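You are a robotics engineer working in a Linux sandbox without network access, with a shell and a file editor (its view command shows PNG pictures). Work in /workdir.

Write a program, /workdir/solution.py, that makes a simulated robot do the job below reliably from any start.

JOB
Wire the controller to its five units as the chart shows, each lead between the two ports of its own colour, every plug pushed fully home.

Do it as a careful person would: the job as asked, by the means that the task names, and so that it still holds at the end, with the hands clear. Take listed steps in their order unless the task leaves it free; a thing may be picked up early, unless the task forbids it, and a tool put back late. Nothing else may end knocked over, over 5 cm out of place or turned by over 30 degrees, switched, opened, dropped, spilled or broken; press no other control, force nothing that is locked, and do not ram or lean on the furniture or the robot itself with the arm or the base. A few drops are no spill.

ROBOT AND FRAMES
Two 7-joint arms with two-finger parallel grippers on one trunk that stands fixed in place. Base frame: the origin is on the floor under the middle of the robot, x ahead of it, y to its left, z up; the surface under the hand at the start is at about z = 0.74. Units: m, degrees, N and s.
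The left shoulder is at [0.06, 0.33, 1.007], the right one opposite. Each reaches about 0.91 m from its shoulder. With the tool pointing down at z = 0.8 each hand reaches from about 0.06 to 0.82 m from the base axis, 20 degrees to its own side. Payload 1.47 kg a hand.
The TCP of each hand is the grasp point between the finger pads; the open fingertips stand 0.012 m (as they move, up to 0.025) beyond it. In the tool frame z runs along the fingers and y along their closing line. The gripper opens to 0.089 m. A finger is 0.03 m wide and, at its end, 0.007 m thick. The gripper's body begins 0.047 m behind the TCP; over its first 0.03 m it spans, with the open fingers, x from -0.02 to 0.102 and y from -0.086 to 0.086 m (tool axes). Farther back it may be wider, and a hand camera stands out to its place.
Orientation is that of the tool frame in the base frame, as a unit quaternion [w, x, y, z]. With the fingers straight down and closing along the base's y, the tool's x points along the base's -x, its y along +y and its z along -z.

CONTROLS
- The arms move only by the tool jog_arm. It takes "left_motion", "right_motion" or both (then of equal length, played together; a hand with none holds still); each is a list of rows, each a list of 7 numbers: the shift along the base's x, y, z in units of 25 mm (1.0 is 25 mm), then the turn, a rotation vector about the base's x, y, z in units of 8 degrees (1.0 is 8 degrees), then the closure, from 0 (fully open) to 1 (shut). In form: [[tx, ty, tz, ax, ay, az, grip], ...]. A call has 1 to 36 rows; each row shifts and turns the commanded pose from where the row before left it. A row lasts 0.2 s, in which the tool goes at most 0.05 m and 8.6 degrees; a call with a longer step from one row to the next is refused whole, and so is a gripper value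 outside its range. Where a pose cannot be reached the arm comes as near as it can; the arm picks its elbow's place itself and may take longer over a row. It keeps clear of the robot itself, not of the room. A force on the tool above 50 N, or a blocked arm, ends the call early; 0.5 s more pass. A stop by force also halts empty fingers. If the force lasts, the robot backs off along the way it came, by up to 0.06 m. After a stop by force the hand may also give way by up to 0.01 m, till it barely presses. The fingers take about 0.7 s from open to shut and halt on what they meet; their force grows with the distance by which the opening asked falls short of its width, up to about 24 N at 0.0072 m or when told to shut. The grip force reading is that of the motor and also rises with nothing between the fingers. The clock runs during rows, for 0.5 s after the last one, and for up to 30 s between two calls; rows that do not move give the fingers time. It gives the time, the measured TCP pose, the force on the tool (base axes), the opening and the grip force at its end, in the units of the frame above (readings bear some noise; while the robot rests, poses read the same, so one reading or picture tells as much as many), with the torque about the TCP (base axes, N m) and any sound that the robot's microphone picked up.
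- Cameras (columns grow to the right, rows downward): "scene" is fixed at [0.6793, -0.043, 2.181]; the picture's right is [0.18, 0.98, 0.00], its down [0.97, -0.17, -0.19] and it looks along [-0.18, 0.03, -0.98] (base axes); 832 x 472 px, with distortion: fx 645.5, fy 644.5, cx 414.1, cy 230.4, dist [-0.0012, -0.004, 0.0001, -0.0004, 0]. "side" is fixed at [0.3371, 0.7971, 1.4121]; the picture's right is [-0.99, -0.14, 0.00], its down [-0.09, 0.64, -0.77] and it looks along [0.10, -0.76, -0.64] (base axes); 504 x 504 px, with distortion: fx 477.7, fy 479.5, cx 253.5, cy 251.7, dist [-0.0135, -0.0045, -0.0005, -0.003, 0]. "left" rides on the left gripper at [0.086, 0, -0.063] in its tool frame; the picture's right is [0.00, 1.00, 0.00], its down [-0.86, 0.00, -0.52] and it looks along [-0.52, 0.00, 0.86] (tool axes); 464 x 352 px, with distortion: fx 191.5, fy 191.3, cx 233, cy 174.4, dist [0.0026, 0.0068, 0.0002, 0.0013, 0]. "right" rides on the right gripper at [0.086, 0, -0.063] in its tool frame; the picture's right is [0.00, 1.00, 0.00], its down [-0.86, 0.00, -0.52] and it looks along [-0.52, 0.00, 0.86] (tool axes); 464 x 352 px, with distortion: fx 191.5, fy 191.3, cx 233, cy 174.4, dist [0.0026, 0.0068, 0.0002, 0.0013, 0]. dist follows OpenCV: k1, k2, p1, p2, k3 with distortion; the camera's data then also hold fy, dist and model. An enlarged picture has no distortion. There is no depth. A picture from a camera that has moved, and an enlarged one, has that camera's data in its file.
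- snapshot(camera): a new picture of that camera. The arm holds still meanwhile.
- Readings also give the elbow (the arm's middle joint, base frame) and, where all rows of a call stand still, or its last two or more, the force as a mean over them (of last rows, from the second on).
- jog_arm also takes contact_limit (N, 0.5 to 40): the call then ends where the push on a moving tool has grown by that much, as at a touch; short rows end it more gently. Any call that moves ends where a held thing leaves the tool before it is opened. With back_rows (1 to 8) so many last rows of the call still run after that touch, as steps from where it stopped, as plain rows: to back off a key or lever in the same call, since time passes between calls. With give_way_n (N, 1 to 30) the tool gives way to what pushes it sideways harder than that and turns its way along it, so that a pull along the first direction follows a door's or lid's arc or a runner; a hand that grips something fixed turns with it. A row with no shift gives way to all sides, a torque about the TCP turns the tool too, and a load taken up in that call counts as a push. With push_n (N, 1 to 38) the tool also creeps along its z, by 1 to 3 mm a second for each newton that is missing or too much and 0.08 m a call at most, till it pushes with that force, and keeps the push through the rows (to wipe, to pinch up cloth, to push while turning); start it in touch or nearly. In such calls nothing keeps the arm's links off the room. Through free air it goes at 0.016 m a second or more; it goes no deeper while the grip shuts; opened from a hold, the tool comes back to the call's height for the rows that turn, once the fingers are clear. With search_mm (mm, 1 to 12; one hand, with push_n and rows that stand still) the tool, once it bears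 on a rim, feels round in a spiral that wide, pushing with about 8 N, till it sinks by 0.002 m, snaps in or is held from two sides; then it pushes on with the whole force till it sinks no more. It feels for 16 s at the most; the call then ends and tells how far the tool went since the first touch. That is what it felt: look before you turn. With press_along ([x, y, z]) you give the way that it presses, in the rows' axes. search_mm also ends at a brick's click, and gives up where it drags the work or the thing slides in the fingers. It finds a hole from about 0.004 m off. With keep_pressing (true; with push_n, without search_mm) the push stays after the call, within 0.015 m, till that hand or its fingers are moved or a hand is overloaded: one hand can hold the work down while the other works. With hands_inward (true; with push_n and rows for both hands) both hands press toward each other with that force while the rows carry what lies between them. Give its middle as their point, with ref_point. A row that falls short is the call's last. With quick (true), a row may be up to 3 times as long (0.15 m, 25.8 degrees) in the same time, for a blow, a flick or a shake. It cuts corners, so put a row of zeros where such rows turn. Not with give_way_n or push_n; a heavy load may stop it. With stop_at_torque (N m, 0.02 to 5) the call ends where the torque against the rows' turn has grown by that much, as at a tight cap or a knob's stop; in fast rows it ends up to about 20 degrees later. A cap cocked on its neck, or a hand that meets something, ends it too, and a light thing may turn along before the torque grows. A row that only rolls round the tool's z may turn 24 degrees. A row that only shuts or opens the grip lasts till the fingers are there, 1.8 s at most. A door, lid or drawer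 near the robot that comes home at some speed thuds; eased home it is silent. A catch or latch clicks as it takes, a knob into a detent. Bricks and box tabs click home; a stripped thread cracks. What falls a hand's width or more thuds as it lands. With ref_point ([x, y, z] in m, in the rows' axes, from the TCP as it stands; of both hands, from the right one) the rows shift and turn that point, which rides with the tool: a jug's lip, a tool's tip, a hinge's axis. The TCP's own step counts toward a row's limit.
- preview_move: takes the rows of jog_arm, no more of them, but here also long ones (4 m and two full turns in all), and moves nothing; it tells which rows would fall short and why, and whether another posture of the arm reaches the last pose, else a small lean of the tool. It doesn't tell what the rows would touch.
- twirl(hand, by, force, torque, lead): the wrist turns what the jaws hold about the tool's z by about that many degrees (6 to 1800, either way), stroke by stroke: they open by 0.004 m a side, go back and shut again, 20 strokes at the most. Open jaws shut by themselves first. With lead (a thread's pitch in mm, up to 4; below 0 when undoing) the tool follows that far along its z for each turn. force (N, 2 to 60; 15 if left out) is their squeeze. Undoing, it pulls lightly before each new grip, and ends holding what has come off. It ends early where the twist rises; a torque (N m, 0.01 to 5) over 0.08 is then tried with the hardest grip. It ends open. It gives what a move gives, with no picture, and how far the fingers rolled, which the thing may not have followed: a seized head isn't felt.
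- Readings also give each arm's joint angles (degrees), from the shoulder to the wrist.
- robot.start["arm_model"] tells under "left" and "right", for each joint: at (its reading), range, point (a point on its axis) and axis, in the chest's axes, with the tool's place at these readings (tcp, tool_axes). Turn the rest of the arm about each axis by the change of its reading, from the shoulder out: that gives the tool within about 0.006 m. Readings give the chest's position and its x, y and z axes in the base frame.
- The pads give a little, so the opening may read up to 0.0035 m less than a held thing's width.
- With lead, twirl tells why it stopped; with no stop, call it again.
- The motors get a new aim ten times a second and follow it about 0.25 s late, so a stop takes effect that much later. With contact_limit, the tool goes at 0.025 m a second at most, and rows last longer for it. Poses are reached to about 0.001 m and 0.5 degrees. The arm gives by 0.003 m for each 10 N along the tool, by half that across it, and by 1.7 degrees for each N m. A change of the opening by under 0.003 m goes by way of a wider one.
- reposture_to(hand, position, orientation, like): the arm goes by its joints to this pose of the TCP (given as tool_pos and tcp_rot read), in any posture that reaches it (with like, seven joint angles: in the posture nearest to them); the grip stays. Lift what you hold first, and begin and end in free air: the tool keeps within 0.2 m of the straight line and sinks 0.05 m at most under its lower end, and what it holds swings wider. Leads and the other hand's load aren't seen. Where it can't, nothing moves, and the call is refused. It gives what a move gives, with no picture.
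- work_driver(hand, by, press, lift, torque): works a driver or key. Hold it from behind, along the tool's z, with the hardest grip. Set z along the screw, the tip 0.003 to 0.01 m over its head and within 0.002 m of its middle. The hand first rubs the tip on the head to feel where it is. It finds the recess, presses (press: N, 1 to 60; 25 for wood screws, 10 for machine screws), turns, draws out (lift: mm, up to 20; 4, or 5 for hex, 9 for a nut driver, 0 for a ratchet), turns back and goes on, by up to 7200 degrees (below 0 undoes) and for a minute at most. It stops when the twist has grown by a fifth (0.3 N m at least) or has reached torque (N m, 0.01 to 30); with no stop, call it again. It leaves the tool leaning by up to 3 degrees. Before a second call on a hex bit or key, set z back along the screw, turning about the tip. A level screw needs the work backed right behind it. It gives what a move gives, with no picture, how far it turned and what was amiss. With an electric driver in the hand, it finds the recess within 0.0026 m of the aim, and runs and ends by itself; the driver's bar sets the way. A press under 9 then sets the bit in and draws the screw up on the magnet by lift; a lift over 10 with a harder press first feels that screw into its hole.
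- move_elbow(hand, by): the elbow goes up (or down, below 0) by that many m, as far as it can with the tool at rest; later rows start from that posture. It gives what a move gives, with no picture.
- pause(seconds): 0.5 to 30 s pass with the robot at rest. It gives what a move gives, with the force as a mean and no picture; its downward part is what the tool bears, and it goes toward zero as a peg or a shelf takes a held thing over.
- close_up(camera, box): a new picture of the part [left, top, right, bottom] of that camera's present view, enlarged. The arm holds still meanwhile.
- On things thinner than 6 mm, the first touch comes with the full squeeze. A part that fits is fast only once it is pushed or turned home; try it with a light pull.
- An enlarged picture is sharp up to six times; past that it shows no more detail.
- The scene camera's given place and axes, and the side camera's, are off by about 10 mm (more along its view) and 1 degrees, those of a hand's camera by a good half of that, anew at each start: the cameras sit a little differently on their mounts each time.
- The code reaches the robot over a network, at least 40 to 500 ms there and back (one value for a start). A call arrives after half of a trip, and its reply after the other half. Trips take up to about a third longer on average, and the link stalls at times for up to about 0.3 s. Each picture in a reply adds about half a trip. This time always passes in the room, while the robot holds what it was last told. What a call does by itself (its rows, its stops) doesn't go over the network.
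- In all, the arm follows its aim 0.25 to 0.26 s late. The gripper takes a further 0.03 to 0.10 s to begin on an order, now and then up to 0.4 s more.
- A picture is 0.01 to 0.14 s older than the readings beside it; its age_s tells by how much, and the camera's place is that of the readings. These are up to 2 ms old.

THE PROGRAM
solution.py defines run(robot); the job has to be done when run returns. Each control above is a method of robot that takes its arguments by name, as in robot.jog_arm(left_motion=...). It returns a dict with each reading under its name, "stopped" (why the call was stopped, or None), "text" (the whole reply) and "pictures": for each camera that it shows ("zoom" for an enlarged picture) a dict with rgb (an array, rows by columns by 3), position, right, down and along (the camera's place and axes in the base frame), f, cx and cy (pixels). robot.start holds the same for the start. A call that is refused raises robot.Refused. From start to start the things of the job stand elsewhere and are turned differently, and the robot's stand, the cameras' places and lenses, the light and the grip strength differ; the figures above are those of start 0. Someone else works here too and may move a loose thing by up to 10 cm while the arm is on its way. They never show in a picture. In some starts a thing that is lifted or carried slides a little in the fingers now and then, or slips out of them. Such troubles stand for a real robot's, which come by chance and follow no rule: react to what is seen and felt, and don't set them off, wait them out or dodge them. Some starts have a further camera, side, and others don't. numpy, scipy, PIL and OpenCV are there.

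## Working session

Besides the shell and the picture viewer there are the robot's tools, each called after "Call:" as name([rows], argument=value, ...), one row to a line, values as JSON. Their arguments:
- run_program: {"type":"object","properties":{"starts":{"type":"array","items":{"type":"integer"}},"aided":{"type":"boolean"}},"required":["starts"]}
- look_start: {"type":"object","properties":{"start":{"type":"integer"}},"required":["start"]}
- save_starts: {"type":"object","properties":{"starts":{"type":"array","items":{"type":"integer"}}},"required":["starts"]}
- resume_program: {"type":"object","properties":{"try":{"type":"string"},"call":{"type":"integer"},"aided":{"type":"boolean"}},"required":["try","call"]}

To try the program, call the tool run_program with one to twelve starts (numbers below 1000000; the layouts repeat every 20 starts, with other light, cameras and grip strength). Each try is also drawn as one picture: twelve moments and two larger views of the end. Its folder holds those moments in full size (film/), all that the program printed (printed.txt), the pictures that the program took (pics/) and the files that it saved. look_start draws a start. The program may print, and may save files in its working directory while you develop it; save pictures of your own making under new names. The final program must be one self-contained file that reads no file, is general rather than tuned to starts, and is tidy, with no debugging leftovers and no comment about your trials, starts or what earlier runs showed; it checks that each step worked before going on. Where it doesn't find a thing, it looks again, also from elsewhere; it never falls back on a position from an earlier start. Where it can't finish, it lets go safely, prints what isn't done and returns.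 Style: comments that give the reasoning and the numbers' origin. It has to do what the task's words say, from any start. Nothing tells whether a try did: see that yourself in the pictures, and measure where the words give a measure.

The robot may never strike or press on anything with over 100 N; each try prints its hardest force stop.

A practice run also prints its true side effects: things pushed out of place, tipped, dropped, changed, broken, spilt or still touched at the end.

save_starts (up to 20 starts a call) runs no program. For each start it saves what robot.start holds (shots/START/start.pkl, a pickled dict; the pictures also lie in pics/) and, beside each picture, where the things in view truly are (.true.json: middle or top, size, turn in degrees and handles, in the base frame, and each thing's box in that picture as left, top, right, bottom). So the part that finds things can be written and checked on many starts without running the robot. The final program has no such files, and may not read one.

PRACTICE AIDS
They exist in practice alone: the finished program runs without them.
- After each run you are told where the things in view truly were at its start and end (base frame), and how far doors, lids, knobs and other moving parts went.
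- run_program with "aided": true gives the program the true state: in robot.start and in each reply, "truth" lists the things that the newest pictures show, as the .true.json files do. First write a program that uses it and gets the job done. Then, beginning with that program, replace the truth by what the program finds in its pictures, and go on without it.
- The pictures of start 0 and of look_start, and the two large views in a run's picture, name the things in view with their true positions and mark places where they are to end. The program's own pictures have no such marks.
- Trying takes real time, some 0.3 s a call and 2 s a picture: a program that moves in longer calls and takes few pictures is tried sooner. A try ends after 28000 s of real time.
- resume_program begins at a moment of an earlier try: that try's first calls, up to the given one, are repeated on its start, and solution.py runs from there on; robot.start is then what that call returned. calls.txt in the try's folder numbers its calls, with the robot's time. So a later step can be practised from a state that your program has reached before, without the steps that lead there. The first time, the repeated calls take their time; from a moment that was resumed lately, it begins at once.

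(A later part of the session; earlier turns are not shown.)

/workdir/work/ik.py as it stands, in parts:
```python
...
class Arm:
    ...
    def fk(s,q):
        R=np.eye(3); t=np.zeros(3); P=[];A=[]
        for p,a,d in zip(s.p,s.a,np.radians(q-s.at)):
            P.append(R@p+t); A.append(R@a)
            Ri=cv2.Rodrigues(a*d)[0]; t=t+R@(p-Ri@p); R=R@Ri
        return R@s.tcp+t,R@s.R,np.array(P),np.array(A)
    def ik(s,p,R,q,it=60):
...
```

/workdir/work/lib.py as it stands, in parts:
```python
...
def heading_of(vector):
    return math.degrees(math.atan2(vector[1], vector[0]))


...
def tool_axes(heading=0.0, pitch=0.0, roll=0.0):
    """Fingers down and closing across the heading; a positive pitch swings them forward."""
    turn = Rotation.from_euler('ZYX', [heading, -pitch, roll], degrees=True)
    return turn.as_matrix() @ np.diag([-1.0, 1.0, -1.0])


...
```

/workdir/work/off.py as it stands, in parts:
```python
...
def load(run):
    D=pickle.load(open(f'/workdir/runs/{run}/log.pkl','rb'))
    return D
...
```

```bash
cd /workdir && cat src/p5_plan.py src/p6_job.py
```

```text
# ---------------------------------------------------------------------------- planning
#
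# A lead is moved one plug at a time, like a walking person's feet. Two rules keep leads
# from hooking into each other: only a lead with nothing on top of it is moved, and a lead
# is wired only once no loose lead lies where its loop will come down.

SPAN_MOST = 0.30                 # farther apart, one plug drags the other along
SPAN_LEAST = 0.07                # nearer, the cable's bend throws a loose plug over
SPAN_REST = 0.104                # a lead left to itself lies as a U this wide
WORK_SIDE = 0.52                 # plugs are laid down this far from the middle at the most,
WORK_DEPTH = 0.27                # and this far in front: the bench ends at 0.65 and 0.335


def sketch(colour, plugs):
    """How a lead would lie between two plugs: a cubic curve of the cable's length."""
    t = np.linspace(0, 1, 40)[:, None]
    start, end = (plug.along(-BODY / 2 - BOOT) for plug in plugs)
    for handle in np.arange(0.05, 0.3, 0.01):
        first, second = (plug.along(-BODY / 2 - BOOT - handle) for plug in plugs)
        cable = (1 - t) ** 3 * start + 3 * t * (1 - t) * ((1 - t) * first + t * second) + t ** 3 * end
        if np.linalg.norm(np.diff(cable, axis=0), axis=1).sum() > CABLE:
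            break
    return Lead(colour, plugs, cable)


def crowding(rig, spots, colour, others):
    """A cost for laying a plug down at each spot; infinite where it has no room.

    Its body must lie on bare bench. The fingers need 23 mm beside its axis, and can
    reach over a lying cable but neither over a plug nor over a cable in the air."""
    stations = np.r_[-0.07, -0.05, np.linspace(-0.028, BODY / 2 + KINDS[colour].tip, 8)]
    points = spots[:, None] + stations[:, None] * ahead(rig.heading)
    cost = np.zeros(len(spots))
    for other in others:
        gap, nearest = other.clearance(points)
        tall = ~other.is_cable[nearest] | (other.line[nearest, 2] > LEAD_Z + 0.006)
        spare = gap - np.where(tall, 0.020, 0.011)
        cost += np.where(spare[:, 2:].min(1) < 0, np.inf, ramp(spare[:, 2:].min(1), 0.018, 0))
        # The stiff cable would tip the plug if it had to climb right behind it.
        cost += (ramp(gap[:, :2], 0.012, 0.004) * np.where(tall[:, :2], 0.8, 0.2)).max(1)
    return cost


def gap_between(first, second):
    return (second.clearance(first.line)[0] - first.radius).min()


def plan_leads(rig, leads):
    """The cheapest sequence of (colour, the two plugs' goals) that wires everything.

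    Leads in the way are laid aside first. The cost counts plugs carried, roughly."""
    colours = [colour for colour in leads if not leads[colour].wired]
    final = {colour: sketch(colour, [seated(port) for port in rig.pair(colour)]) for colour in colours}
    asides = [sketch('red', [Plug(rig.point(left + side * SPAN_REST / 2, depth, LEAD_Z), rig.heading)
                             for side in (1, -1)])
              for left in np.arange(-WORK_SIDE + SPAN_REST / 2, WORK_SIDE - SPAN_REST / 2, 0.03)
              for depth in (0.10, 0.19, WORK_DEPTH)]
    spots = np.array([plug.centre for lead in asides for plug in lead.plugs])
    overlap = functools.cache(lambda first, second: gap_between(first, second) < 0.012)
    crowded = functools.cache(lambda lead: crowding(rig, spots, 'red', [lead]).reshape(-1, 2).sum(1))
    middle = functools.cache(lambda lead: np.mean([rig.left(plug.centre) for plug in lead.plugs]))

    def effort(colour, lying, target):
        ends = sorted((middle(lying[colour]), middle(target)))
        passed = sum(ends[0] < middle(lead) < ends[1] for other, lead in lying.items()
                     if other != colour and not lead.wired)
        return 1 + max(1, (ends[1] - ends[0]) / 0.1) + passed

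    def options(colour, lying):
        """The lead's ports if the way is clear, else the best place aside of each sort."""
        others = {other: lead for other, lead in lying.items() if other != colour}
        loose = [other for other, lead in others.items() if not lead.wired]
        buried = sum(overlap(final[colour], others[other]) for other in loose)
        yield effort(colour, lying, final[colour]) + 12 * buried, final[colour]
        if any(plug.port for plug in lying[colour].plugs):
            return
        best = {}
        for aside, cost in zip(asides, sum(crowded(lead) for lead in others.values())):
            sort = tuple((overlap(aside, final[other]), overlap(aside, others[other])) for other in loose)
            overhang = ramp(rig.depth(aside.plugs[0].centre), 0.14, WORK_DEPTH)
            cost += effort(colour, lying, aside) + 2 * overhang + sum(on for _, on in sort)
            if cost < best.get(sort, (np.inf,))[0]:
                best[sort] = cost, aside
        yield from best.values()

    covered = frozenset((colour, upper) for colour in colours for upper in leads[colour].covers
                        if not leads[upper].wired)
    ticket = itertools.count()
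    queue, visited = [(0, next(ticket), 0, leads, covered, [])], set()
    while True:
        _, _, spent, lying, covered, steps = heapq.heappop(queue)
        todo = [colour for colour in colours if not lying[colour].wired]
        if not todo:
            return steps
        state = (*lying.values(), covered)
        if state in visited:
            continue
        visited.add(state)
        for colour in todo:
            # Rules are broken only where nothing else helps, as when leads lie on each other.
            pinned = 15 * sum(lower == colour for lower, _ in covered)
            for cost, target in options(colour, lying):
                after = {**lying, colour: target}
                pairs = {pair for pair in covered if colour not in pair}
                if not target.wired:
                    pairs |= {(other, colour) for other in todo
                              if other != colour and overlap(target, lying[other])}
                total = spent + cost + pinned
                to_come = sum(1 + max(1, abs(middle(after[other]) - middle(final[other])) / 0.1)
                              for other in todo if not after[other].wired)
                heapq.heappush(queue, (total + 1.2 * to_come, next(ticket), total, after,
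                                       frozenset(pairs), steps + [(colour, target.plugs)]))


def left_first(lead, rig):
    """The plugs in the order that leaves the cable without a curl once both point ahead."""
    angles = np.unwrap(np.arctan2(*lead.tangents().T[::-1]))
    first, second = (wrap(plug.heading - rig.heading) for plug in lead.plugs)
    turn = math.degrees(angles[-8] - angles[7]) - (second - first)
    return lead.plugs if turn > 0 else lead.plugs[::-1]


def arrived(plug, goal):
    if goal.port or plug.port:
        return plug.port is goal.port
    return np.linalg.norm((plug.centre - goal.centre)[:2]) < 0.022


def plan_step(rig, hands, leads, colour, goals, reluctance):
    """The first of the fewest moves that bring both plugs to their goals: (hand, plug, to).

    reluctance(hand, plug) is an added cost for taking that plug with that hand now."""
    plugs = left_first(leads[colour], rig)
    if any(plug.port and plug.port is not goal.port for plug, goal in zip(plugs, goals)):
        plugs = plugs[::-1]
    others = [lead for lead in leads.values() if lead.colour != colour]
    places, costs = [*plugs, *goals], [np.inf, np.inf, 0.0, 0.0]
    for left in np.arange(-WORK_SIDE, WORK_SIDE + 0.001, 0.0125):
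        for depths in (np.arange(0.08, 0.175, 0.01), np.arange(0.18, WORK_DEPTH + 0.001, 0.01)):
            spots = rig.point(left, depths, LEAD_Z)
            cost = crowding(rig, spots, colour, others) + 4 * abs(depths - 0.13)
            if np.isfinite(cost.min()):
                places.append(Plug(spots[cost.argmin()], rig.heading))
                costs.append(cost.min())
    centres = np.array([place.centre for place in places])
    apart = np.linalg.norm(centres[:, None, :2] - centres[:, :2], axis=-1)
    lefts = rig.left(centres)
    # strain[a, b]: the cost of having the left plug at a and the right one at b.
    strain = (ramp(apart, SPAN_MOST - 0.04, SPAN_MOST) * 0.3 + ramp(apart, SPAN_REST, SPAN_LEAST) * 0.3
              + np.where(apart > SPAN_MOST, 3 + 30 * (apart - SPAN_MOST), 0)
              + np.where(lefts[:, None] - lefts < SPAN_LEAST, 8, 0))
    strain[apart > CABLE] = strain[apart < 0.04] = np.inf
    # carry[h, a, b]: the cost of hand h taking a plug from a to b.
    carry = np.full((len(hands), *apart.shape), np.inf)
    for cost, hand in zip(carry, hands):
        able = np.array([hand.reaches(centre) for centre in centres])
        across = np.maximum(-hand.sign * centres[:, 1], 0)
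        cost[np.ix_(able, able)] = (1 + np.array(costs) + apart + across + across[:, None])[np.ix_(able, able)]
        cost[[bool(place.port) for place in places]] = np.inf
        for k, plug in enumerate(plugs):
            cost[k] += reluctance(hand, plug)
    either = carry.min(0)
    barred = [np.where(np.arange(len(places)) == 3 - k, np.inf, either) for k in (0, 1)]
    remaining = np.full(apart.shape, np.inf)
    remaining[np.ix_(*[[2 + k] + [k] * int(arrived(plugs[k], goals[k])) for k in (0, 1)])] = 0
    for _ in range(10):
        then = remaining + strain
        remaining = np.minimum(remaining, np.minimum((barred[0][:, :, None] + then[None]).min(1),
                                                     (barred[1][None] + then[:, None]).min(2)))
    then = remaining + strain
    first = np.array([barred[0][0] + then[:, 1], barred[1][1] + then[0]])
    if not np.isfinite(first.min()):
        return None
    k, to = np.unravel_index(first.argmin(), first.shape)
    hand, target = hands[carry[:, k, to].argmin()], places[to]
    if not target.port:
        # Stretched, the cable turns its plugs outward; laid down so, a plug stays put.
        outward = (1 - 2 * k) * 25 * ramp(apart[to, 1 - k], 0.15, SPAN_MOST)
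        target = Plug(target.centre, hand.nearest_heading(target.centre, rig.heading + outward))
    return hand, plugs[k], target


# ---------------------------------------------------------------------------- the job

FINGER_REACH = 0.0254            # shut on a plug, the fingertips stand this far below the TCP
GRIP_Z = TABLE + FINGER_REACH + 0.0047   # so the tips just pass over a cable beside the plug
CARRY_Z = TABLE + 0.115          # takes a held plug 0.04 m over those already plugged in
SPARE = 0.012                    # how much wider than a plug the fingers open


@dataclass
class Hold:
    """A plug in a hand: its middle is so far ahead of the TCP and so far below it."""
    colour: str
    forward: float
    below: float

    def tool_position(self, plug):
        return plug.centre - self.forward * ahead(plug.heading) + self.below * UP


class Job:
    def __init__(self, robot):
        readings = dict(robot.start)
        self.hands = [Hand(robot, side, readings) for side in ('left', 'right')]
        self.rig = Rig()
        self.filled = set()      # ports whose plug is home
        self.failures = []       # (hand, place) of each plug that could not be taken

    def other(self, hand):
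        return self.hands[hand is self.hands[0]]

    # ------------------------------------------------------------------------ looking

    def lookout(self, hand, left, depth=0.17):
        """The pose from which the camera, 0.45 m up, sees the bench past the fingers."""
        axes = tool_axes(self.rig.heading, -22)
        return self.rig.point(left, depth, TABLE + 0.45) - axes @ hand.mount[0], axes

    def look_over(self, shift=(0.0, 0.0)):
        """Finds all leads in three views from above, and which lies on which."""
        rig = self.rig
        busy = min(self.hands, key=lambda hand: abs(rig.left(hand.position)))
        stations = []
        for hand, left in ((busy, busy.sign * 0.3), (self.other(busy), -busy.sign * 0.3), (busy, 0.0)):
            left, depth = left + shift[0], 0.17 + shift[1]
            pose = self.lookout(hand, left, depth)
            hand.closure = 0.0
            hand.travel(*pose)
            view = hand.look(rig.point(left, depth + np.array([-0.18, 0.28])), margin=2)
            stations.append((hand, pose, read_colours(view, rig)))
        views = [colours for _, _, colours in stations]

        def nearest(point):
            return min(views, key=lambda colours: abs(rig.left(colours.view.position) - rig.left(point)))

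        plugs = {colour: self.choose_plugs(views, colour) for colour in KINDS}
        if any(len(pair) < 2 for pair in plugs.values()):
            return None
        traced = functools.cache(
            lambda colours, colour: Lead(colour, plugs[colour], trace_cable(colours, colour, *plugs[colour])))
        leads = {colour: traced(nearest((first.centre + second.centre) / 2), colour)
                 for colour, (first, second) in plugs.items()}
        for hand, pose, colours in stations[::-1]:
            for pair in itertools.combinations(leads.values(), 2):
                if all(lead.wired for lead in pair) or gap_between(*pair) > 0.02:
                    continue
                # A cable in the air shifts from view to view, so both are traced in this one.
                pair = [traced(colours, lead.colour) for lead in pair]
                for stretches in contacts(*pair):
                    points = pair[0].line[stretches[0]]
                    if nearest(points.mean(0)) is not colours:
                        continue
                    hand.travel(*pose)
                    k = lower_one(colours.enlarged(hand.look(points, margin=12)), pair, stretches)
                    if k is not None:
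                        covers, upper = leads[pair[k].colour].covers, pair[1 - k].colour
                        covers[upper] = covers.get(upper, 0) + winding(pair[k], pair[1 - k], stretches[k])
        return leads

    def choose_plugs(self, views, colour):
        """The two plugs of a colour: those in ports, then the best seen loose ones."""
        plugs = [seated(port) for port in self.rig.pair(colour) if port in self.filled]
        if len(plugs) == 2:
            return plugs
        found = []
        for colours in views:
            # Seen at a slant, a plug in a port seems to lie on the bench further off.
            ghosts = [colours.view.meet(colours.view.project(plug.centre), LEAD_Z)
                      for plug in plugs if plug.port]
            for score, plug in find_plugs(colours, colour, self.rig):
                if score > 1.1 and all(np.linalg.norm(plug.centre - ghost) > 0.025 for ghost in ghosts):
                    slant = abs(self.rig.left(plug.centre) - self.rig.left(colours.view.position))
                    found.append((score - slant, plug))
        for _, plug in sorted(found, key=lambda item: -item[0]):
            if all(np.linalg.norm(plug.centre - other.centre) > 0.015 for other in plugs):
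                plugs.append(plug)
        return plugs[:2]

    def find_leads(self):
        for shift in ((0.0, 0.0), (0.06, -0.07), (-0.06, 0.04)):
            leads = self.look_over(shift)
            if leads:
                return leads
        raise Trouble('not all plugs can be seen')

    # ------------------------------------------------------------------------ handling

    def take(self, hand, colour, plug):
        """Looks at a plug from close by and grips its body from above."""
        kind = KINDS[colour]
        self.other(hand).park()
        hand.closure = 0.3
        hand.travel(at_height(plug.centre, TABLE + 0.13),
                    tool_axes(hand.nearest_heading(plug.centre, plug.heading)))
        around = np.array([-0.045, 0.045])
        colours = read_colours(hand.look(level_grid(plug.centre, around, around)), self.rig)
        score, plug = match_plug(colours, colour, plug.centre, 0.015)
        if score < 1.1:
            raise Trouble(f'the {colour} plug is no longer where it was')
        heading = hand.nearest_heading(plug.centre, plug.heading)
        axes = tool_axes(heading)
        # A grip 3 mm behind the middle keeps the fingers 6 mm off the face when the plug is home.
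        hold = Hold(colour, 0.003, 0.0)
        grip = at_height(plug.centre - hold.forward * ahead(heading), GRIP_Z)
        askew = math.radians(abs(wrap(heading - plug.heading)))
        hand.closure = 1 - (kind.width + SPARE + BODY * math.sin(askew)) / OPENING
        hand.travel(grip + 0.03 * UP, axes, GENTLE)
        hand.move(grip + 0.022 * UP, axes, CREEP)
        if not hand.move(grip, axes, CREEP, contact_limit=6):
            raise Trouble(f'the fingers met something above the {colour} plug')
        hand.settle(grip, axes)
        hand.open_to(0.0)
        hand.jog(hand.rest())
        if abs(hand.width - kind.width) > 0.0012:
            raise Trouble(f'the grip on the {colour} plug is {hand.width * 1000:.1f} mm wide')
        hold.below = hand.position[2] - TABLE - kind.height / 2
        self.in_hand(hand, hold)
        return hold

    def in_hand(self, hand, hold):
        kind = KINDS[hold.colour]
        points = [[-hold.forward - a, 0, hold.below + z] for a in (-0.03, 0.02 + kind.tip) for z in (-0.01, 0.01)]
        return hand.look(hand.position + np.array(points) @ hand.axes.T, margin=6)

    def carry(self, hand, position, heading):
        """Up, over and down to just above a tool position."""
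        axes = tool_axes(heading)
        hand.travel(at_height(hand.position, CARRY_Z), hand.axes, GENTLE)
        hand.travel(at_height(position, CARRY_Z), axes, GENTLE)
        hand.travel(position + 0.012 * UP, axes, GENTLE)

    def release(self, hand, colour):
        hand.open_to(KINDS[colour].width + SPARE)
        hand.move(at_height(hand.position, TABLE + 0.13), step=GENTLE)

    def lay_down(self, hand, hold, target):
        resting = Plug(at_height(target.centre, TABLE + KINDS[hold.colour].height / 2), target.heading)
        position = hold.tool_position(resting)
        self.carry(hand, position, target.heading)
        self.in_hand(hand, hold)
        hand.move(position + 0.0005 * UP, tool_axes(target.heading), CREEP, contact_limit=4)
        self.release(hand, hold.colour)

    def plug_in(self, hand, hold, port):
        kind = KINDS[hold.colour]
        way, axes = ahead(port.heading), tool_axes(port.heading)
        home = hold.tool_position(seated(port))
        before = home - (kind.tip + 0.006) * way
        self.carry(hand, before - 0.004 * way, port.heading)
        hand.move(before, axes, CREEP)
        hand.settle(before, axes)
        self.in_hand(hand, hold)
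        self.push(hand, hold, port, home)
        self.filled.add(port)
        self.release(hand, hold.colour)

    def reluctance(self, hand, plug):
        """Dislike of a grip that the wrist cannot line up, or that has failed before."""
        askew = abs(wrap(hand.nearest_heading(plug.centre, plug.heading) - plug.heading))
        failed = sum(h is hand and np.linalg.norm(plug.centre - place) < 0.02 for h, place in self.failures)
        return askew / 20 + 10 * (askew > 35) + 2 * failed

    def wire(self):
        self.hands[1].park()
        self.rig.survey(self.hands)
        for hand in self.hands:
            hand.home = self.lookout(hand, hand.sign * 0.3)
        colour = goals = None
        for _ in range(45):
            if len(self.filled) == len(self.rig.ports):
                return
            leads = self.find_leads()
            if colour is None or all(any(arrived(plug, goal) for plug in leads[colour].plugs) for goal in goals):
                colour, goals = plan_leads(self.rig, leads)[0]
            step = plan_step(self.rig, self.hands, leads, colour, goals, self.reluctance)
            hand, plug, target = step
            try:
                hold = self.take(hand, colour, plug)
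                if target.port:
                    self.plug_in(hand, hold, target.port)
                else:
                    self.lay_down(hand, hold, target)
            except Trouble as trouble:
                print(trouble)
                self.failures.append((hand, plug.centre))
                self.release(hand, colour)
                colour = None
```

```bash
cd /workdir && cat work/dev.py work/e9.py work/build.py work/off.py work/ik.py work/calls.py work/mont.py
```

```text
# ======== development only
import pickle, time, traceback
np.set_printoptions(suppress=True,precision=4,linewidth=200)
class Rec:
    def __init__(s,robot):
        s.r=robot; s.start=robot.start; s.Refused=robot.Refused; s.log=[]; s.truth=robot.start.get('truth'); s.f=open('dev.txt','w'); s.tag=''; s.t=0
    def note(s,*a):
        print(f'[{len(s.log)} t={s.t}]',*a,file=s.f,flush=True)
    def __getattr__(s,name):
        def call(**kw):
            r=getattr(s.r,name)(**kw)
            if 'truth' in r: s.truth=r['truth']
            s.t=r.get('t',s.t)
            e={k:v for k,v in r.items() if k not in('pictures','text')}
            e['extra']=[l for l in r['text'].split('\n') if not any(l.startswith(k) for k in ('t:','left_','right_','chest','truth','{','['))][:6]
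            e['pictures']={k:{a:(cv2.imencode('.png',b)[1] if a=='rgb' else b) for a,b in p.items()} for k,p in r.get('pictures',{}).items()}
            s.log.append(dict(e,call=name,kw=kw,tag=s.tag))
            return r
        return call
    def save(s,**extra):
        pickle.dump(dict(log=s.log,**extra),open('log.pkl','wb'))
def true_plugs(truth,col):
    out=[]
    for t in truth:
        if t['name']==col+' plug':
            yaw=t['yaw']+90
            out.append((np.array(t['centre'])-ahead(yaw)*(KINDS[col].tip-0.01)/2,yaw))
    return out
def rig_state(rig,hands):
    return dict(origin=rig.origin,heading=rig.heading,ports=[(p.colour,p.centre,p.heading,len(p.sightings)) for p in rig.ports],mounts={h.side:h.mount_error for h in hands})
def instrument(robot):
    g=globals()
    def wrapf(name,after):
        f=g[name]
        def w(*a,**k):
            r=f(*a,**k); after(r,*a,**k); return r
        g[name]=w
    def ud(rig,p): return f'({rig.left(p.centre):.3f},{rig.depth(p.centre):.3f},{wrap(p.heading-rig.heading):.0f}{"P" if p.port else ""})'
    wrapf('plan_leads',lambda r,rig,leads,*a: robot.note('PLAN',[(c,'wire' if p[0].port else ud(rig,p[0])) for c,p in r]))
    wrapf('plan_step',lambda r,rig,hands,leads,c,*a: robot.note('STEP',c,None if r is None else (r[0].side,ud(rig,r[1]),ud(rig,r[2]))))
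    def method(name,after=None):
        f=getattr(Job,name)
        def w(self,*a,**k):
            old=robot.tag; robot.tag=name
            try: r=f(self,*a,**k)
            except Trouble as t:
                robot.note('TROUBLE in',name,t); raise
            finally: robot.tag=old
            if after: after(self,r,*a)
            return r
        setattr(Job,name,w)
    def seen(self,leads,*a):
        robot.surveys.append((len(robot.log),None if not leads else {c:(l.line,[(p.centre,p.heading,bool(p.port)) for p in l.plugs],dict(l.covers)) for c,l in leads.items()}))
        robot.note('SEEN',None if not leads else ' '.join(c+''.join(ud(self.rig,p) for p in l.plugs)+(str(l.covers) if l.covers else '') for c,l in leads.items() if not l.wired))
    robot.surveys=[]
    method('look_over',seen)
    for n in ('take','in_hand','carry','release','lay_down','plug_in'): method(n)
def run(robot):
    robot=Rec(robot); instrument(robot); job=Job(robot)
    def push(self,hand,hold,port,home):
        way=ahead(port.heading); f0=hand.read('ft_force'); out=[]
        def rec(r):
            d=hand.position-home; f=hand.read('ft_force')-f0
            out.append(f"{d@way*1e3:.1f}:{-f@way:.1f}"+(f"[{f[1]:.0f},{f[2]:.0f}]" if max(abs(f[1:]))>2.5 else '')+('!'+r['text'].split('heard:')[1].split('\n')[0] if 'heard:' in r['text'] else ''))
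            return -f@way
        for k in range(40):
            left=(home-hand.position)@way
            s=0.004 if 0.010<left<KINDS[hold.colour].tip-0.006 else 0.0015
            r=hand.jog([[*map(float,way*s/0.025),0,0,0,1.0]])
            if rec(r)>22: break
        out.append('|')
        for k in range(30):
            r=hand.jog([[*map(float,-way*0.002/0.025),0,0,0,1.0]])
            if rec(r)<(-3.5 if len(self.filled)%2 else -25) or (home-hand.position)@way>0.004: break
        out.append('|')
        r=hand.jog([[*map(float,way*0.002/0.025),0,0,0,1.0]]*15,contact_limit=20); rec(r)
        f=hand.read('ft_force')-f0
        r=hand.jog([[*map(float,way*(f@way)/2200/0.025),0,0,0,1.0]]); rec(r)
        robot.note('PUSH',hold.colour,' '.join(out))
    Job.push=push
    try: job.wire()
    except Exception: traceback.print_exc()
    for h in job.hands: h.park()
    robot.snapshot(camera='scene')
    robot.save(rig=rig_state(job.rig,job.hands),surveys=robot.surveys)
import sys,glob
src=''.join(open(f).read() for f in sorted(glob.glob('/workdir/src/p*.py')))
open('/workdir/work/lib.py','w').write(src)
extra=''.join('\n'+open(f).read() for f in sys.argv[1:])
open('/workdir/solution.py','w').write(src.rstrip('\n')+'\n'+extra)
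compile(open('/workdir/solution.py').read(),'solution.py','exec')
# offline helpers
import sys,pickle,time,glob,json,os
sys.path.insert(0,'/workdir/work')
from lib import *
from mont import mont
np.set_printoptions(suppress=True,precision=3,linewidth=200)
def load(run):
    D=pickle.load(open(f'/workdir/runs/{run}/log.pkl','rb'))
    return D
def pic(e):
    p=dict(list(e['pictures'].values())[0]); p['rgb']=cv2.imdecode(p['rgb'],1); return p
def view(D,e):
    side=e['kw']['camera']; return View(pic(e),side,D['rig']['mounts'][side])
def getrig(D):
    r=Rig(); r.origin=D['rig']['origin']; r.heading=D['rig']['heading']; r.ports=[Port(c,p,h) for c,p,h,n in D['rig']['ports']]; return r
def bgr(v): return np.clip(np.exp(v.log)-4,0,255).astype(np.uint8)[...,::-1].copy()
def true_plugs(truth,col):
    out=[]
    for t in truth:
        if t['name']==col+' plug':
            yaw=t['yaw']+90
            out.append((np.array(t['centre'])-ahead(yaw)*(KINDS[col].tip-0.01)/2,yaw))
    return out
import sys; sys.path.insert(0,'/workdir/work')
from off import *
S=pickle.load(open('/workdir/shots/0/start.pkl','rb'))
class Arm:
    def __init__(s,side):
        m=S['arm_model'][side]; s.at=np.array(m['at']); s.rng=np.array(m['range']); s.p=np.array(m['point'])+[0,0,1.007]; s.a=np.array(m['axis']); s.a/=np.linalg.norm(s.a,axis=1)[:,None]
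        s.tcp=np.array(m['tcp'])+[0,0,1.007]; s.R=np.array(m['tool_axes']).T
    def fk(s,q):
        R=np.eye(3); t=np.zeros(3); P=[];A=[]
        for p,a,d in zip(s.p,s.a,np.radians(q-s.at)):
            P.append(R@p+t); A.append(R@a)
            Ri=cv2.Rodrigues(a*d)[0]; t=t+R@(p-Ri@p); R=R@Ri
        return R@s.tcp+t,R@s.R,np.array(P),np.array(A)
    def ik(s,p,R,q,it=60):
        q=np.array(q,float)
        for _ in range(it):
            x,Rx,P,A=s.fk(q); e=np.r_[p-x,0.3*cv2.Rodrigues(R@Rx.T)[0].ravel()]
            if np.linalg.norm(e)<2e-4: break
            J=np.vstack([np.cross(A,x-P).T,0.3*A.T]); free=np.ones(7)
            for _ in range(3):
                Jf=J*free; dq=np.degrees(Jf.T@np.linalg.solve(Jf@Jf.T+1e-4*np.eye(6),e))
                hit=((q<=s.rng[:,0])&(dq<0))|((q>=s.rng[:,1])&(dq>0))
                if not hit.any(): break
                free[hit]=0
            q=np.clip(q+dq*min(1,15/abs(dq).max()),*s.rng.T)
        return q,np.linalg.norm(e),P[3]
if __name__=='__main__':
    a=Arm('left')
    for z in (0.77,):
      for x in (0.30,0.40,0.50,0.60,0.65):
        for y in (-0.15,-0.05,0.1,0.3,0.45,0.58):
            q=a.at.copy(); p0=a.tcp
            for k in range(1,11): q,e,el=a.ik(p0+(np.array([x,y,z])-p0)*k/10,tool_axes(0),q)
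            out=f'x {x} y {y}: err {e*1e3:.0f} q {q.round()} elbow {el.round(2)}'
            for h in (-20,-40,-60):
                q,e,el=a.ik(np.array([x,y,z]),tool_axes(h),q); out+=f' | {h}: {e*1e3:.0f} {el[1:].round(2)}'
            print(out)
import sys; sys.path.insert(0,'/workdir/work')
from off import *
D=load(sys.argv[1]); a=int(sys.argv[2]); b=int(sys.argv[3]) if len(sys.argv)>3 else None
for i,e in list(enumerate(D['log']))[a:b]:
    ex=[x[:230] for x in e['extra'] if 'joints allow' not in x and x.strip()]
    if e['call'] in('close_up','snapshot'): print(i+1,e['tag'],e['call'],e['kw']); continue
    h=e['kw'].get('hand') or ('left' if 'left_motion' in e['kw'] else 'right')
    if h+'_tool_pos' not in e: print(i+1,e['call'],ex); continue
    print(i+1,e['tag'],e['call'][:4],h[0],e['t'],e[h+'_tool_pos'],'F',e[h+'_ft_force'],'w',e[h+'_width'],np.round(e[h+'_joint angles']).astype(int) if '-j' in sys.argv else '',e['stopped'] or '',ex or '')
import sys, cv2, numpy as np, glob, os
def mont(files,out,cols=3,w=464,h=354,labels=None):
    ims=[]
    for i,f in enumerate(files):
        im=cv2.imread(f) if isinstance(f,str) else f
        s=min(w/im.shape[1],h/im.shape[0])
        im=cv2.resize(im,None,fx=s,fy=s,interpolation=cv2.INTER_AREA if s<1 else cv2.INTER_CUBIC)
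        c=np.zeros((h,w,3),np.uint8); c[:im.shape[0],:im.shape[1]]=im[:h,:w]
        lab=labels[i] if labels else (os.path.basename(f)[:-4] if isinstance(f,str) else str(i))
        cv2.putText(c,lab,(3,14),0,0.5,(255,0,255),1,cv2.LINE_AA)
        ims.append(c)
    while len(ims)%cols: ims.append(np.zeros((h,w,3),np.uint8))
    cv2.imwrite(out,np.vstack([np.hstack(ims[i:i+cols]) for i in range(0,len(ims),cols)]))
if __name__=='__main__':
    mont(sys.argv[3:],sys.argv[1],int(sys.argv[2]))
```

```bash
cd /workdir && ls runs | tail -20 && python3 work/calls.py 011_start18 0 200 -j | cut -c1-220 | tail -75; python3 -c "
import pickle,numpy as np
np.set_printoptions(suppress=True,precision=3)
S=pickle.load(open('shots/0/start.pkl','rb'))
for s in ('left','right'):
    m=S['arm_model'][s]
    for k,v in m.items(): print(s,k,np.array(v).tolist() if not isinstance(v,str) else v)
"
```

```text
005_start0
006_start0
007_start0
007_start14
007_start2
007_start9
008_start12
008_start18
008_start19
008_start2
009_start0
009_start2
010_start0
010_start18
010_start19
010_start2
011_start0
011_start18
011_start19
011_start2
10  jog_ l 14.2 [0.527, 0.0505, 0.9354] F [0.1, 0.1, 0.6] w 0.0887 [  87    1  -58  136  -28    9 -127]  
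11  close_up {'camera': 'left', 'box': [177, 15, 386, 173]}
12  jog_ l 17.0 [0.5058, 0.0197, 0.9125] F [1.3, 0.0, -0.3] w 0.0887 [  87   22  -52  110    3   52 -106]  
13  close_up {'camera': 'left', 'box': [152, 111, 293, 219]}
14  jog_ l 19.4 [0.5119, 0.0293, 0.9208] F [-0.3, 0.6, 0.1] w 0.0887 [  72    9  -41  122   24   36 -152]  
15  close_up {'camera': 'left', 'box': [203, 121, 371, 248]}
16  jog_ l 21.8 [0.4653, 0.2043, 0.9301] F [-0.2, 0.2, 0.3] w 0.0887 [  62  -22  -42  144  -33   39 -137]  
17  close_up {'camera': 'left', 'box': [120, 86, 344, 255]}
18  jog_ l 24.5 [0.4655, 0.4033, 0.9289] F [-0.2, -0.1, 0.2] w 0.0887 [  48  -36  -58  147  -42   42 -160]  
19  close_up {'camera': 'left', 'box': [120, 85, 345, 256]}
20  jog_ l 26.8 [0.5212, 0.3642, 0.8725] F [0.3, -0.3, 0.4] w 0.0887 [ 102  -24 -102  125  -30   53 -162]  
21  close_up {'camera': 'left', 'box': [195, 174, 272, 233]}
22  jog_ l 28.7 [0.5212, 0.2539, 0.872] F [-1.0, -0.2, 0.0] w 0.0887 [ 118  -23 -104  124  -29   53 -150]  
23  close_up {'camera': 'left', 'box': [194, 175, 271, 234]}
24  jog_ l 31.8 [0.3793, 0.4797, 1.0602] F [0.2, -0.2, -0.3] w 0.0887 [  54  -52  -51  122  -38   96 -167]  
25  jog_ r 35.7 [0.5141, 0.062, 0.9172] F [-0.5, 0.3, -0.1] w 0.0892 [  78   35  -49   89   27   66 -155]  
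26  close_up {'camera': 'right', 'box': [148, 116, 321, 247]}
27  jog_ r 37.8 [0.4978, 0.0221, 0.921] F [0.4, 0.3, -0.1] w 0.0892 [  96   24  -57  111    5   46 -161]  
28  close_up {'camera': 'right', 'box': [187, 114, 341, 231]}
29  jog_ r 40.0 [0.4442, 0.0643, 0.9136] F [0.6, 0.5, -1.5] w 0.0892 [ 120   25  -72  124    3   30 -129]  
30  close_up {'camera': 'right', 'box': [155, 108, 308, 224]}
31  jog_ r 42.1 [0.5297, 0.076, 0.9342] F [0.8, -0.4, 0.6] w 0.0892 [  96   24  -55  120   12   14 -145]  
32  close_up {'camera': 'right', 'box': [77, 13, 290, 175]}
33  jog_ r 44.9 [0.5094, 0.1079, 0.9124] F [0.6, -0.7, 0.0] w 0.0892 [  86   45  -54   82   22   67 -108]  
34  close_up {'camera': 'right', 'box': [170, 111, 314, 220]}
35  jog_ r 47.2 [0.5165, 0.0961, 0.9213] F [-0.4, -0.5, -0.7] w 0.0892 [  81   27  -44  103   35   43 -146]  
36  close_up {'camera': 'right', 'box': [95, 117, 265, 246]}
37  jog_ r 49.7 [0.4651, -0.0766, 0.9289] F [1.1, 0.8, 0.2] w 0.0892 [  99  -10  -63  133  -30   41 -123]  
38  close_up {'camera': 'right', 'box': [120, 85, 344, 256]}
39  jog_ r 52.3 [0.4651, -0.2758, 0.9282] F [-0.1, 0.4, 0.0] w 0.0892 [  72  -40  -60  146  -53   49 -133]  
40  close_up {'camera': 'right', 'box': [119, 85, 344, 256]}
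41  jog_ r 54.7 [0.5213, -0.3448, 0.8728] F [0.1, -0.8, 0.2] w 0.0892 [ 101  -34  -96  124  -41   59 -152]  
42  close_up {'camera': 'right', 'box': [195, 173, 272, 232]}
43  jog_ r 56.6 [0.522, -0.2603, 0.8715] F [0.1, 0.3, 0.1] w 0.0892 [ 114  -34  -98  123  -40   59 -142]  
44  close_up {'camera': 'right', 'box': [194, 175, 271, 234]}
45  jog_ r 58.5 [0.5219, -0.1759, 0.871] F [-0.2, 0.3, 0.5] w 0.0892 [ 129  -34 -103  119  -40   59 -134]  
46  close_up {'camera': 'right', 'box': [194, 175, 272, 233]}
47  jog_ r 60.6 [0.5209, -0.0558, 0.8718] F [1.3, 0.2, -0.9] w 0.0892 [ 154  -39 -112  107  -42   63 -122]  
48  close_up {'camera': 'right', 'box': [193, 174, 270, 233]}
49  jog_ r 64.5 [0.3794, -0.4816, 1.0594] F [-0.5, 0.4, -0.3] w 0.0892 [  60  -58  -51  121  -42  100 -163]  
50 look_over jog_ l 67.2 [0.4523, 0.34, 1.0996] F [0.2, 0.1, -0.9] w 0.0887 [ 107  -31  -84   88  -22  115 -157]  
51 look_over close_up {'camera': 'left', 'box': [90, 4, 373, 218]}
52 look_over jog_ r 69.7 [0.4515, -0.2594, 1.1011] F [-0.6, -0.6, 0.1] w 0.0892 [ 117  -24  -90   88  -14  112 -152]  
53 look_over close_up {'camera': 'right', 'box': [93, 5, 373, 218]}
54 look_over jog_ l 72.8 [0.4519, 0.0403, 1.1] F [-0.2, -0.1, 1.1] w 0.0887 [ 167  -39 -105   66  -19  113 -124]  
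55 look_over close_up {'camera': 'left', 'box': [92, 7, 372, 220]}
56 look_over close_up {'camera': 'left', 'box': [128, 61, 205, 120]}
57 take jog_ l 90.7 [0.5088, 0.4401, 0.8689] F [0.5, -0.7, 0.0] w 0.0622 [  89  -44  -93  123  -50   65 -167]  
58 take close_up {'camera': 'left', 'box': [163, 97, 296, 198]}
59 take jog_ l 93.1 [0.5092, 0.4412, 0.7998] F [0.1, -0.4, -0.4] w 0.0281 [  95  -48 -104  126  -58   58 -163]  
60 take jog_ l 94.5 [0.5085, 0.4416, 0.792] F [0.3, -0.6, -0.3] w 0.0281 [  96  -48 -105  125  -59   57 -163]  
61 take jog_ l 96.6 [0.5078, 0.4408, 0.7707] F [-0.5, 0.1, 0.5] w 0.0281 [  98  -50 -108  126  -62   55 -161]  
62 take jog_ l 97.8 [0.5093, 0.4416, 0.7699] F [0.1, -0.1, 0.1] w 0.0281 [  98  -50 -109  125  -62   56 -162]  
63 take jog_ l 98.9 [0.508, 0.4409, 0.7696] F [-0.1, -0.3, 0.0] w 0.0281 [  98  -49 -109  126  -61   54 -163]  
64 take jog_ l 100.0 [0.5081, 0.4407, 0.7709] F [-0.1, -0.2, 0.9] w 0.0281 [  98  -49 -109  126  -62   54 -162]  
65 take jog_ l 101.2 [0.5082, 0.4414, 0.7695] F [-0.2, 0.1, -0.4] w 0.0281 [  98  -49 -109  125  -61   54 -162]  
66 take jog_ l 102.5 [0.5082, 0.4415, 0.7695] F [-0.2, 0.7, -0.5] w 0.0159 [  98  -49 -109  125  -61   54 -162]  
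67 take jog_ l 103.5 [0.5082, 0.4415, 0.7695] F [0.0, -0.1, -0.4] w 0.0159 [  98  -49 -109  125  -61   54 -162]  
68 in_hand close_up {'camera': 'left', 'box': [161, 170, 303, 278]}
69 carry jog_ l 105.8 [0.5085, 0.4416, 0.8552] F [-0.3, -0.2, 0.0] w 0.0159 [  90  -44  -95  124  -51   63 -167]  
70 carry jog_ l 107.5 [0.462, 0.4935, 0.8557] F [0.4, -0.5, 0.3] w 0.0159 [  75  -43  -90  130  -51   62 -164]  
71 carry jog_ l 109.4 [0.4632, 0.4947, 0.7821] F [0.4, 0.3, -0.5] w 0.0159 [  84  -46 -104  131  -60   54 -160]  
72 in_hand close_up {'camera': 'left', 'box': [161, 170, 303, 278]}
73 lay_down jog_ l 111.7 [0.4627, 0.4934, 0.7706] F [1.0, -0.2, 0.7] w 0.0159 [  86  -47 -107  131  -61   53 -158] stopped in row 5 (left hand): the force on the tool changed by as much as was asked; the commanded pose n
74 release jog_ l 112.8 [0.4627, 0.4934, 0.7706] F [-0.2, 0.9, -0.5] w 0.0279 [  86  -47 -107  131  -61   53 -158]  
75 release jog_ l 114.9 [0.4624, 0.4935, 0.8704] F [-0.6, 0.1, 0.3] w 0.0279 [  74  -43  -88  129  -49   64 -165]  
76 look_over close_up {'camera': 'right', 'box': [93, 5, 374, 218]}
77 look_over jog_ l 117.7 [0.4521, 0.3401, 1.0992] F [0.1, -0.6, 0.1] w 0.0887 [ 106  -28  -86   89  -21  114 -159]  
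78 look_over close_up {'camera': 'left', 'box': [91, 6, 373, 219]}
79 look_over jog_ r 120.5 [0.4533, 0.0008, 1.0998] F [-0.3, -1.3, 0.7] w 0.0892 [ 175  -49  -96   57  -30  117 -116]  ['right hand out of reach, approached as far as the arm can: row 8 (row 8: joint 1 at its end (1 is at
80 look_over move r 121.6 [0.4534, 0.0005, 1.1] F [0.1, 0.1, -0.1] w 0.0892 [ 175  -49  -96   57  -30  117 -116]  ['right hand out of reach, approached as far as the arm can: row 1']
81 look_over jog_ r 122.6 [0.4526, 0.0014, 1.0997] F [0.5, 0.4, -0.1] w 0.0892 [ 175  -51  -92   57  -34  119 -114]  ['right hand out of reach, approached as far as the arm can: row 1 (row 1: joint 1 at its end (1 is at 
82 look_over move r 123.6 [0.4524, 0.0012, 1.0995] F [1.6, 0.0, -1.0] w 0.0892 [ 175  -50  -95   57  -31  118 -115]  ['right hand out of reach, approached as far as the arm can: row 1']
83  jog_ r 126.0 [0.4504, -0.2587, 1.0985] F [0.3, 0.1, -0.1] w 0.0892 [ 123  -48  -74   87  -32  120 -133]  
84  snapshot {'camera': 'scene'}
left at [70.78, -28.34, -41.71, 124.8, -18.85, 77.8, -143.18]
left range [[-175.0, 175.0], [-116.0, 118.0], [-175.0, 175.0], [-3.0, 181.0], [-175.0, 175.0], [-95.0, 178.0], [-175.0, 175.0]]
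left point [[0.06, 0.33, 0.0], [0.06, 0.33, 0.0], [0.0142, 0.4613, 0.2579], [0.0586, 0.4402, 0.2765], [0.354, 0.2505, 0.2758], [0.354, 0.2505, 0.2758], [0.4149, 0.205, 0.1788]]
left axis [[0.0, 0.0, -1.0], [0.9443, 0.3292, 0.0], [0.1563, -0.4482, -0.8802], [0.5122, 0.7987, -0.3158], [-0.7827, 0.5855, 0.2113], [0.599, 0.8008, 0.0], [0.0, 0.0, 1.0]]
left slides [False, False, False, False, False, False, False]
left tcp [0.4149, 0.205, 0.029]
left tool_axes [[-1.0, -0.0004, 0.0], [-0.0004, 1.0, 0.0], [0.0, 0.0, -1.0]]
right at [82.36, -24.91, -50.79, 124.14, -19.95, 73.22, -139.72]
right range [[-175.0, 175.0], [-116.0, 118.0], [-175.0, 175.0], [-3.0, 181.0], [-175.0, 175.0], [-95.0, 178.0], [-175.0, 175.0]]
right point [[0.06, -0.33, 0.0], [0.06, -0.33, 0.0], [0.0436, -0.4523, 0.2657], [0.0879, -0.4279, 0.2797], [0.3711, -0.2224, 0.2506], [0.3711, -0.2224, 0.2506], [0.4291, -0.1732, 0.1537]]
right axis [[0.0, 0.0, 1.0], [-0.9911, 0.133, 0.0], [-0.056, -0.4175, 0.9069], [-0.533, 0.7806, 0.3264], [0.7302, 0.6193, -0.2886], [-0.6469, 0.7626, -0.0003], [0.0003, -0.0001, -1.0]]
right slides [False, False, False, False, False, False, False]
right tcp [0.4292, -0.1732, 0.0039]
right tool_axes [[-1.0, -0.0004, -0.0003], [-0.0004, 1.0, -0.0001], [0.0003, -0.0001, -1.0]]
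```

View /workdir/start0/pics/000_scene.png

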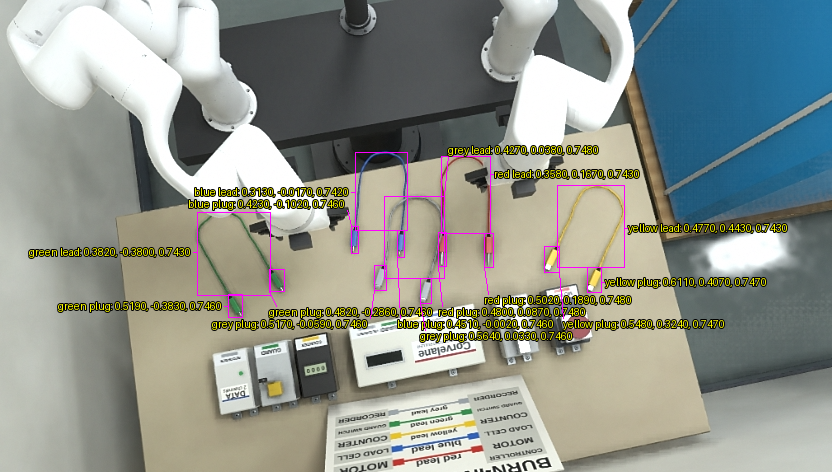

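```bash
cd /workdir && cat > work/t_post.py <<'E'
from ik import *
for side,s in (('left',1),('right',-1)):
    a=Arm(side)
    print(side)
    for p,h,pitch in (((0.45,0.34,1.10),0,-22),((0.45,0.0,1.10),0,-22),((0.45,-0.12,1.10),0,-22),((0.51,0.44,0.77),0,0),((0.38,0.44,0.77),0,0),((0.6,0.1,0.79),0,0),((0.55,-0.1,0.79),0,0),((0.46,0.2,0.93),0,18),((0.38,0.48,1.06),0,0),((0.53,0.05,0.935),0,34)):
        p=np.array(p)*[1,s,1]
        az=heading_of(p-[0.06,s*0.33,0])
        q,e,el=a.ik(p,tool_axes(h,pitch),[-s*az,30,0,100,0,60,-140],it=200)
        print(p,round(az),q.round(),round(e*1e3,1),el.round(2))
a=Arm('left')
q=np.array([0,20,0,90,0,110,-135.])
print('drift test')
import itertools
def go(q,p,R):
    p0,R0,_,_=a.fk(q); rv=Rotation.from_matrix(R@R0.T).as_rotvec()
    for k in range(1,13): q,e,el=a.ik(p0+(p-p0)*k/12,Rotation.from_rotvec(rv*k/12).as_matrix()@R0,q)
    return q,e
for rep in range(4):
  for p,h,pitch in (((0.45,0.34,1.10),0,-22),((0.45,0.0,1.10),0,-22),((0.45,0.44,0.87),20,0),((0.45,0.44,0.77),20,0),((0.55,0.0,0.85),0,0)):
    q,e=go(q,np.array(p),tool_axes(h,pitch)); print(p,q.round(),round(e*1e3,1))
E
cd work && python3 t_post.py
```

```text
left
[0.45 0.34 1.1 ] 1 [ -69.    8.   73.   90.   -6.  110. -175.] 0.1 [0.13 0.36 1.29]
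[0.45 0.   1.1 ] -40 [  33.   26.    2.   59.   12.  113. -143.] 0.1 [0.21 0.23 1.25]
[ 0.45 -0.12  1.1 ] -49 [  38.   55.   27.   15.   -5.  125. -124.] 29.0 [0.25 0.17 1.17]
[0.51 0.44 0.77] 14 [ -53.   24.   38.  129.  -26.   35. -175.] 0.0 [0.18 0.43 1.26]
[0.38 0.44 0.77] 19 [-109.   15.   84.  154.  -33.   28. -175.] 0.0 [0.08 0.42 1.29]
[0.6  0.1  0.79] -23 [  21.   35.    3.   99.   -2.   46. -156.] 0.1 [0.26 0.25 1.22]
[ 0.55 -0.1   0.79] -41 [  41.   47.   -0.   78.    0.   55. -139.] 0.0 [0.25 0.16 1.17]
[0.46 0.2  0.93] -18 [  20.  -17.   -0.  147.  -11.   34. -152.] 0.0 [0.03 0.34 1.3 ]
[0.38 0.48 1.06] 25 [  43.  -43.  -48.  123.  -30.   89. -175.] 0.0 [-0.04  0.48  1.24]
[0.53  0.05  0.935] -31 [  42.    3.   -8.  129.  -45.   26. -109.] 0.0 [0.12 0.29 1.3 ]
right
[ 0.45 -0.34  1.1 ] -1 [ -69.    8.   74.   90.   -6.  110. -175.] 0.1 [ 0.13 -0.36  1.29]
[ 0.45 -0.    1.1 ] 40 [  33.   26.    2.   59.   12.  113. -143.] 0.1 [ 0.21 -0.23  1.25]
[0.45 0.12 1.1 ] 49 [  38.   55.   27.   15.   -5.  125. -124.] 28.8 [ 0.25 -0.17  1.17]
[ 0.51 -0.44  0.77] -14 [ -53.   24.   38.  129.  -26.   35. -175.] 0.0 [ 0.18 -0.43  1.26]
[ 0.38 -0.44  0.77] -19 [-109.   15.   84.  154.  -33.   28. -175.] 0.0 [ 0.08 -0.42  1.29]
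[ 0.6  -0.1   0.79] 23 [  21.   35.    3.   99.   -2.   46. -156.] 0.1 [ 0.26 -0.25  1.22]
[0.55 0.1  0.79] 41 [  41.   47.   -0.   78.    0.   55. -139.] 0.0 [ 0.25 -0.16  1.17]
[ 0.46 -0.2   0.93] 18 [  20.  -17.   -0.  147.  -11.   34. -152.] 0.0 [ 0.03 -0.34  1.3 ]
[ 0.38 -0.48  1.06] -25 [  43.  -43.  -48.  123.  -30.   89. -175.] 0.0 [-0.04 -0.48  1.24]
[ 0.53  -0.05   0.935] 31 [  42.    3.   -8.  129.  -45.   26. -109.] 0.0 [ 0.12 -0.29  1.3 ]
drift test
(0.45, 0.34, 1.1) [ -69.    8.   73.   90.   -6.  110. -175.] 0.1
(0.45, 0.0, 1.1) [  -1.   38.   64.   59.  -16.  113. -124.] 0.1
(0.45, 0.44, 0.87) [  -7.   -4.   -9.  139.   -1.   45. -175.] 0.1
(0.45, 0.44, 0.77) [ -39.   11.   22.  142.   -9.   28. -169.] 0.0
(0.55, 0.0, 0.85) [   6.   35.   35.   95.  -23.   57. -132.] 0.0
(0.45, 0.34, 1.1) [ -69.    8.   74.   90.   -6.  110. -175.] 0.1
(0.45, 0.0, 1.1) [  -1.   38.   64.   59.  -16.  113. -124.] 0.1
(0.45, 0.44, 0.87) [  -7.   -4.   -9.  139.   -1.   45. -175.] 0.1
(0.45, 0.44, 0.77) [ -39.   11.   22.  142.   -9.   28. -169.] 0.0
(0.55, 0.0, 0.85) [   6.   35.   35.   95.  -23.   57. -132.] 0.0
(0.45, 0.34, 1.1) [ -69.    8.   74.   90.   -6.  110. -175.] 0.1
(0.45, 0.0, 1.1) [  -1.   38.   64.   59.  -16.  113. -124.] 0.1
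(0.45, 0.44, 0.87) [  -7.   -4.   -9.  139.   -1.   45. -175.] 0.1
(0.45, 0.44, 0.77) [ -39.   11.   22.  142.   -9.   28. -169.] 0.0
(0.55, 0.0, 0.85) [   6.   35.   35.   95.  -23.   57. -132.] 0.0
(0.45, 0.34, 1.1) [ -69.    8.   74.   90.   -6.  110. -175.] 0.1
(0.45, 0.0, 1.1) [  -1.   38.   64.   59.  -16.  113. -124.] 0.1
(0.45, 0.44, 0.87) [  -7.   -4.   -9.  139.   -1.   45. -175.] 0.1
(0.45, 0.44, 0.77) [ -39.   11.   22.  142.   -9.   28. -169.] 0.0
(0.55, 0.0, 0.85) [   6.   35.   35.   95.  -23.   57. -132.] 0.0
```

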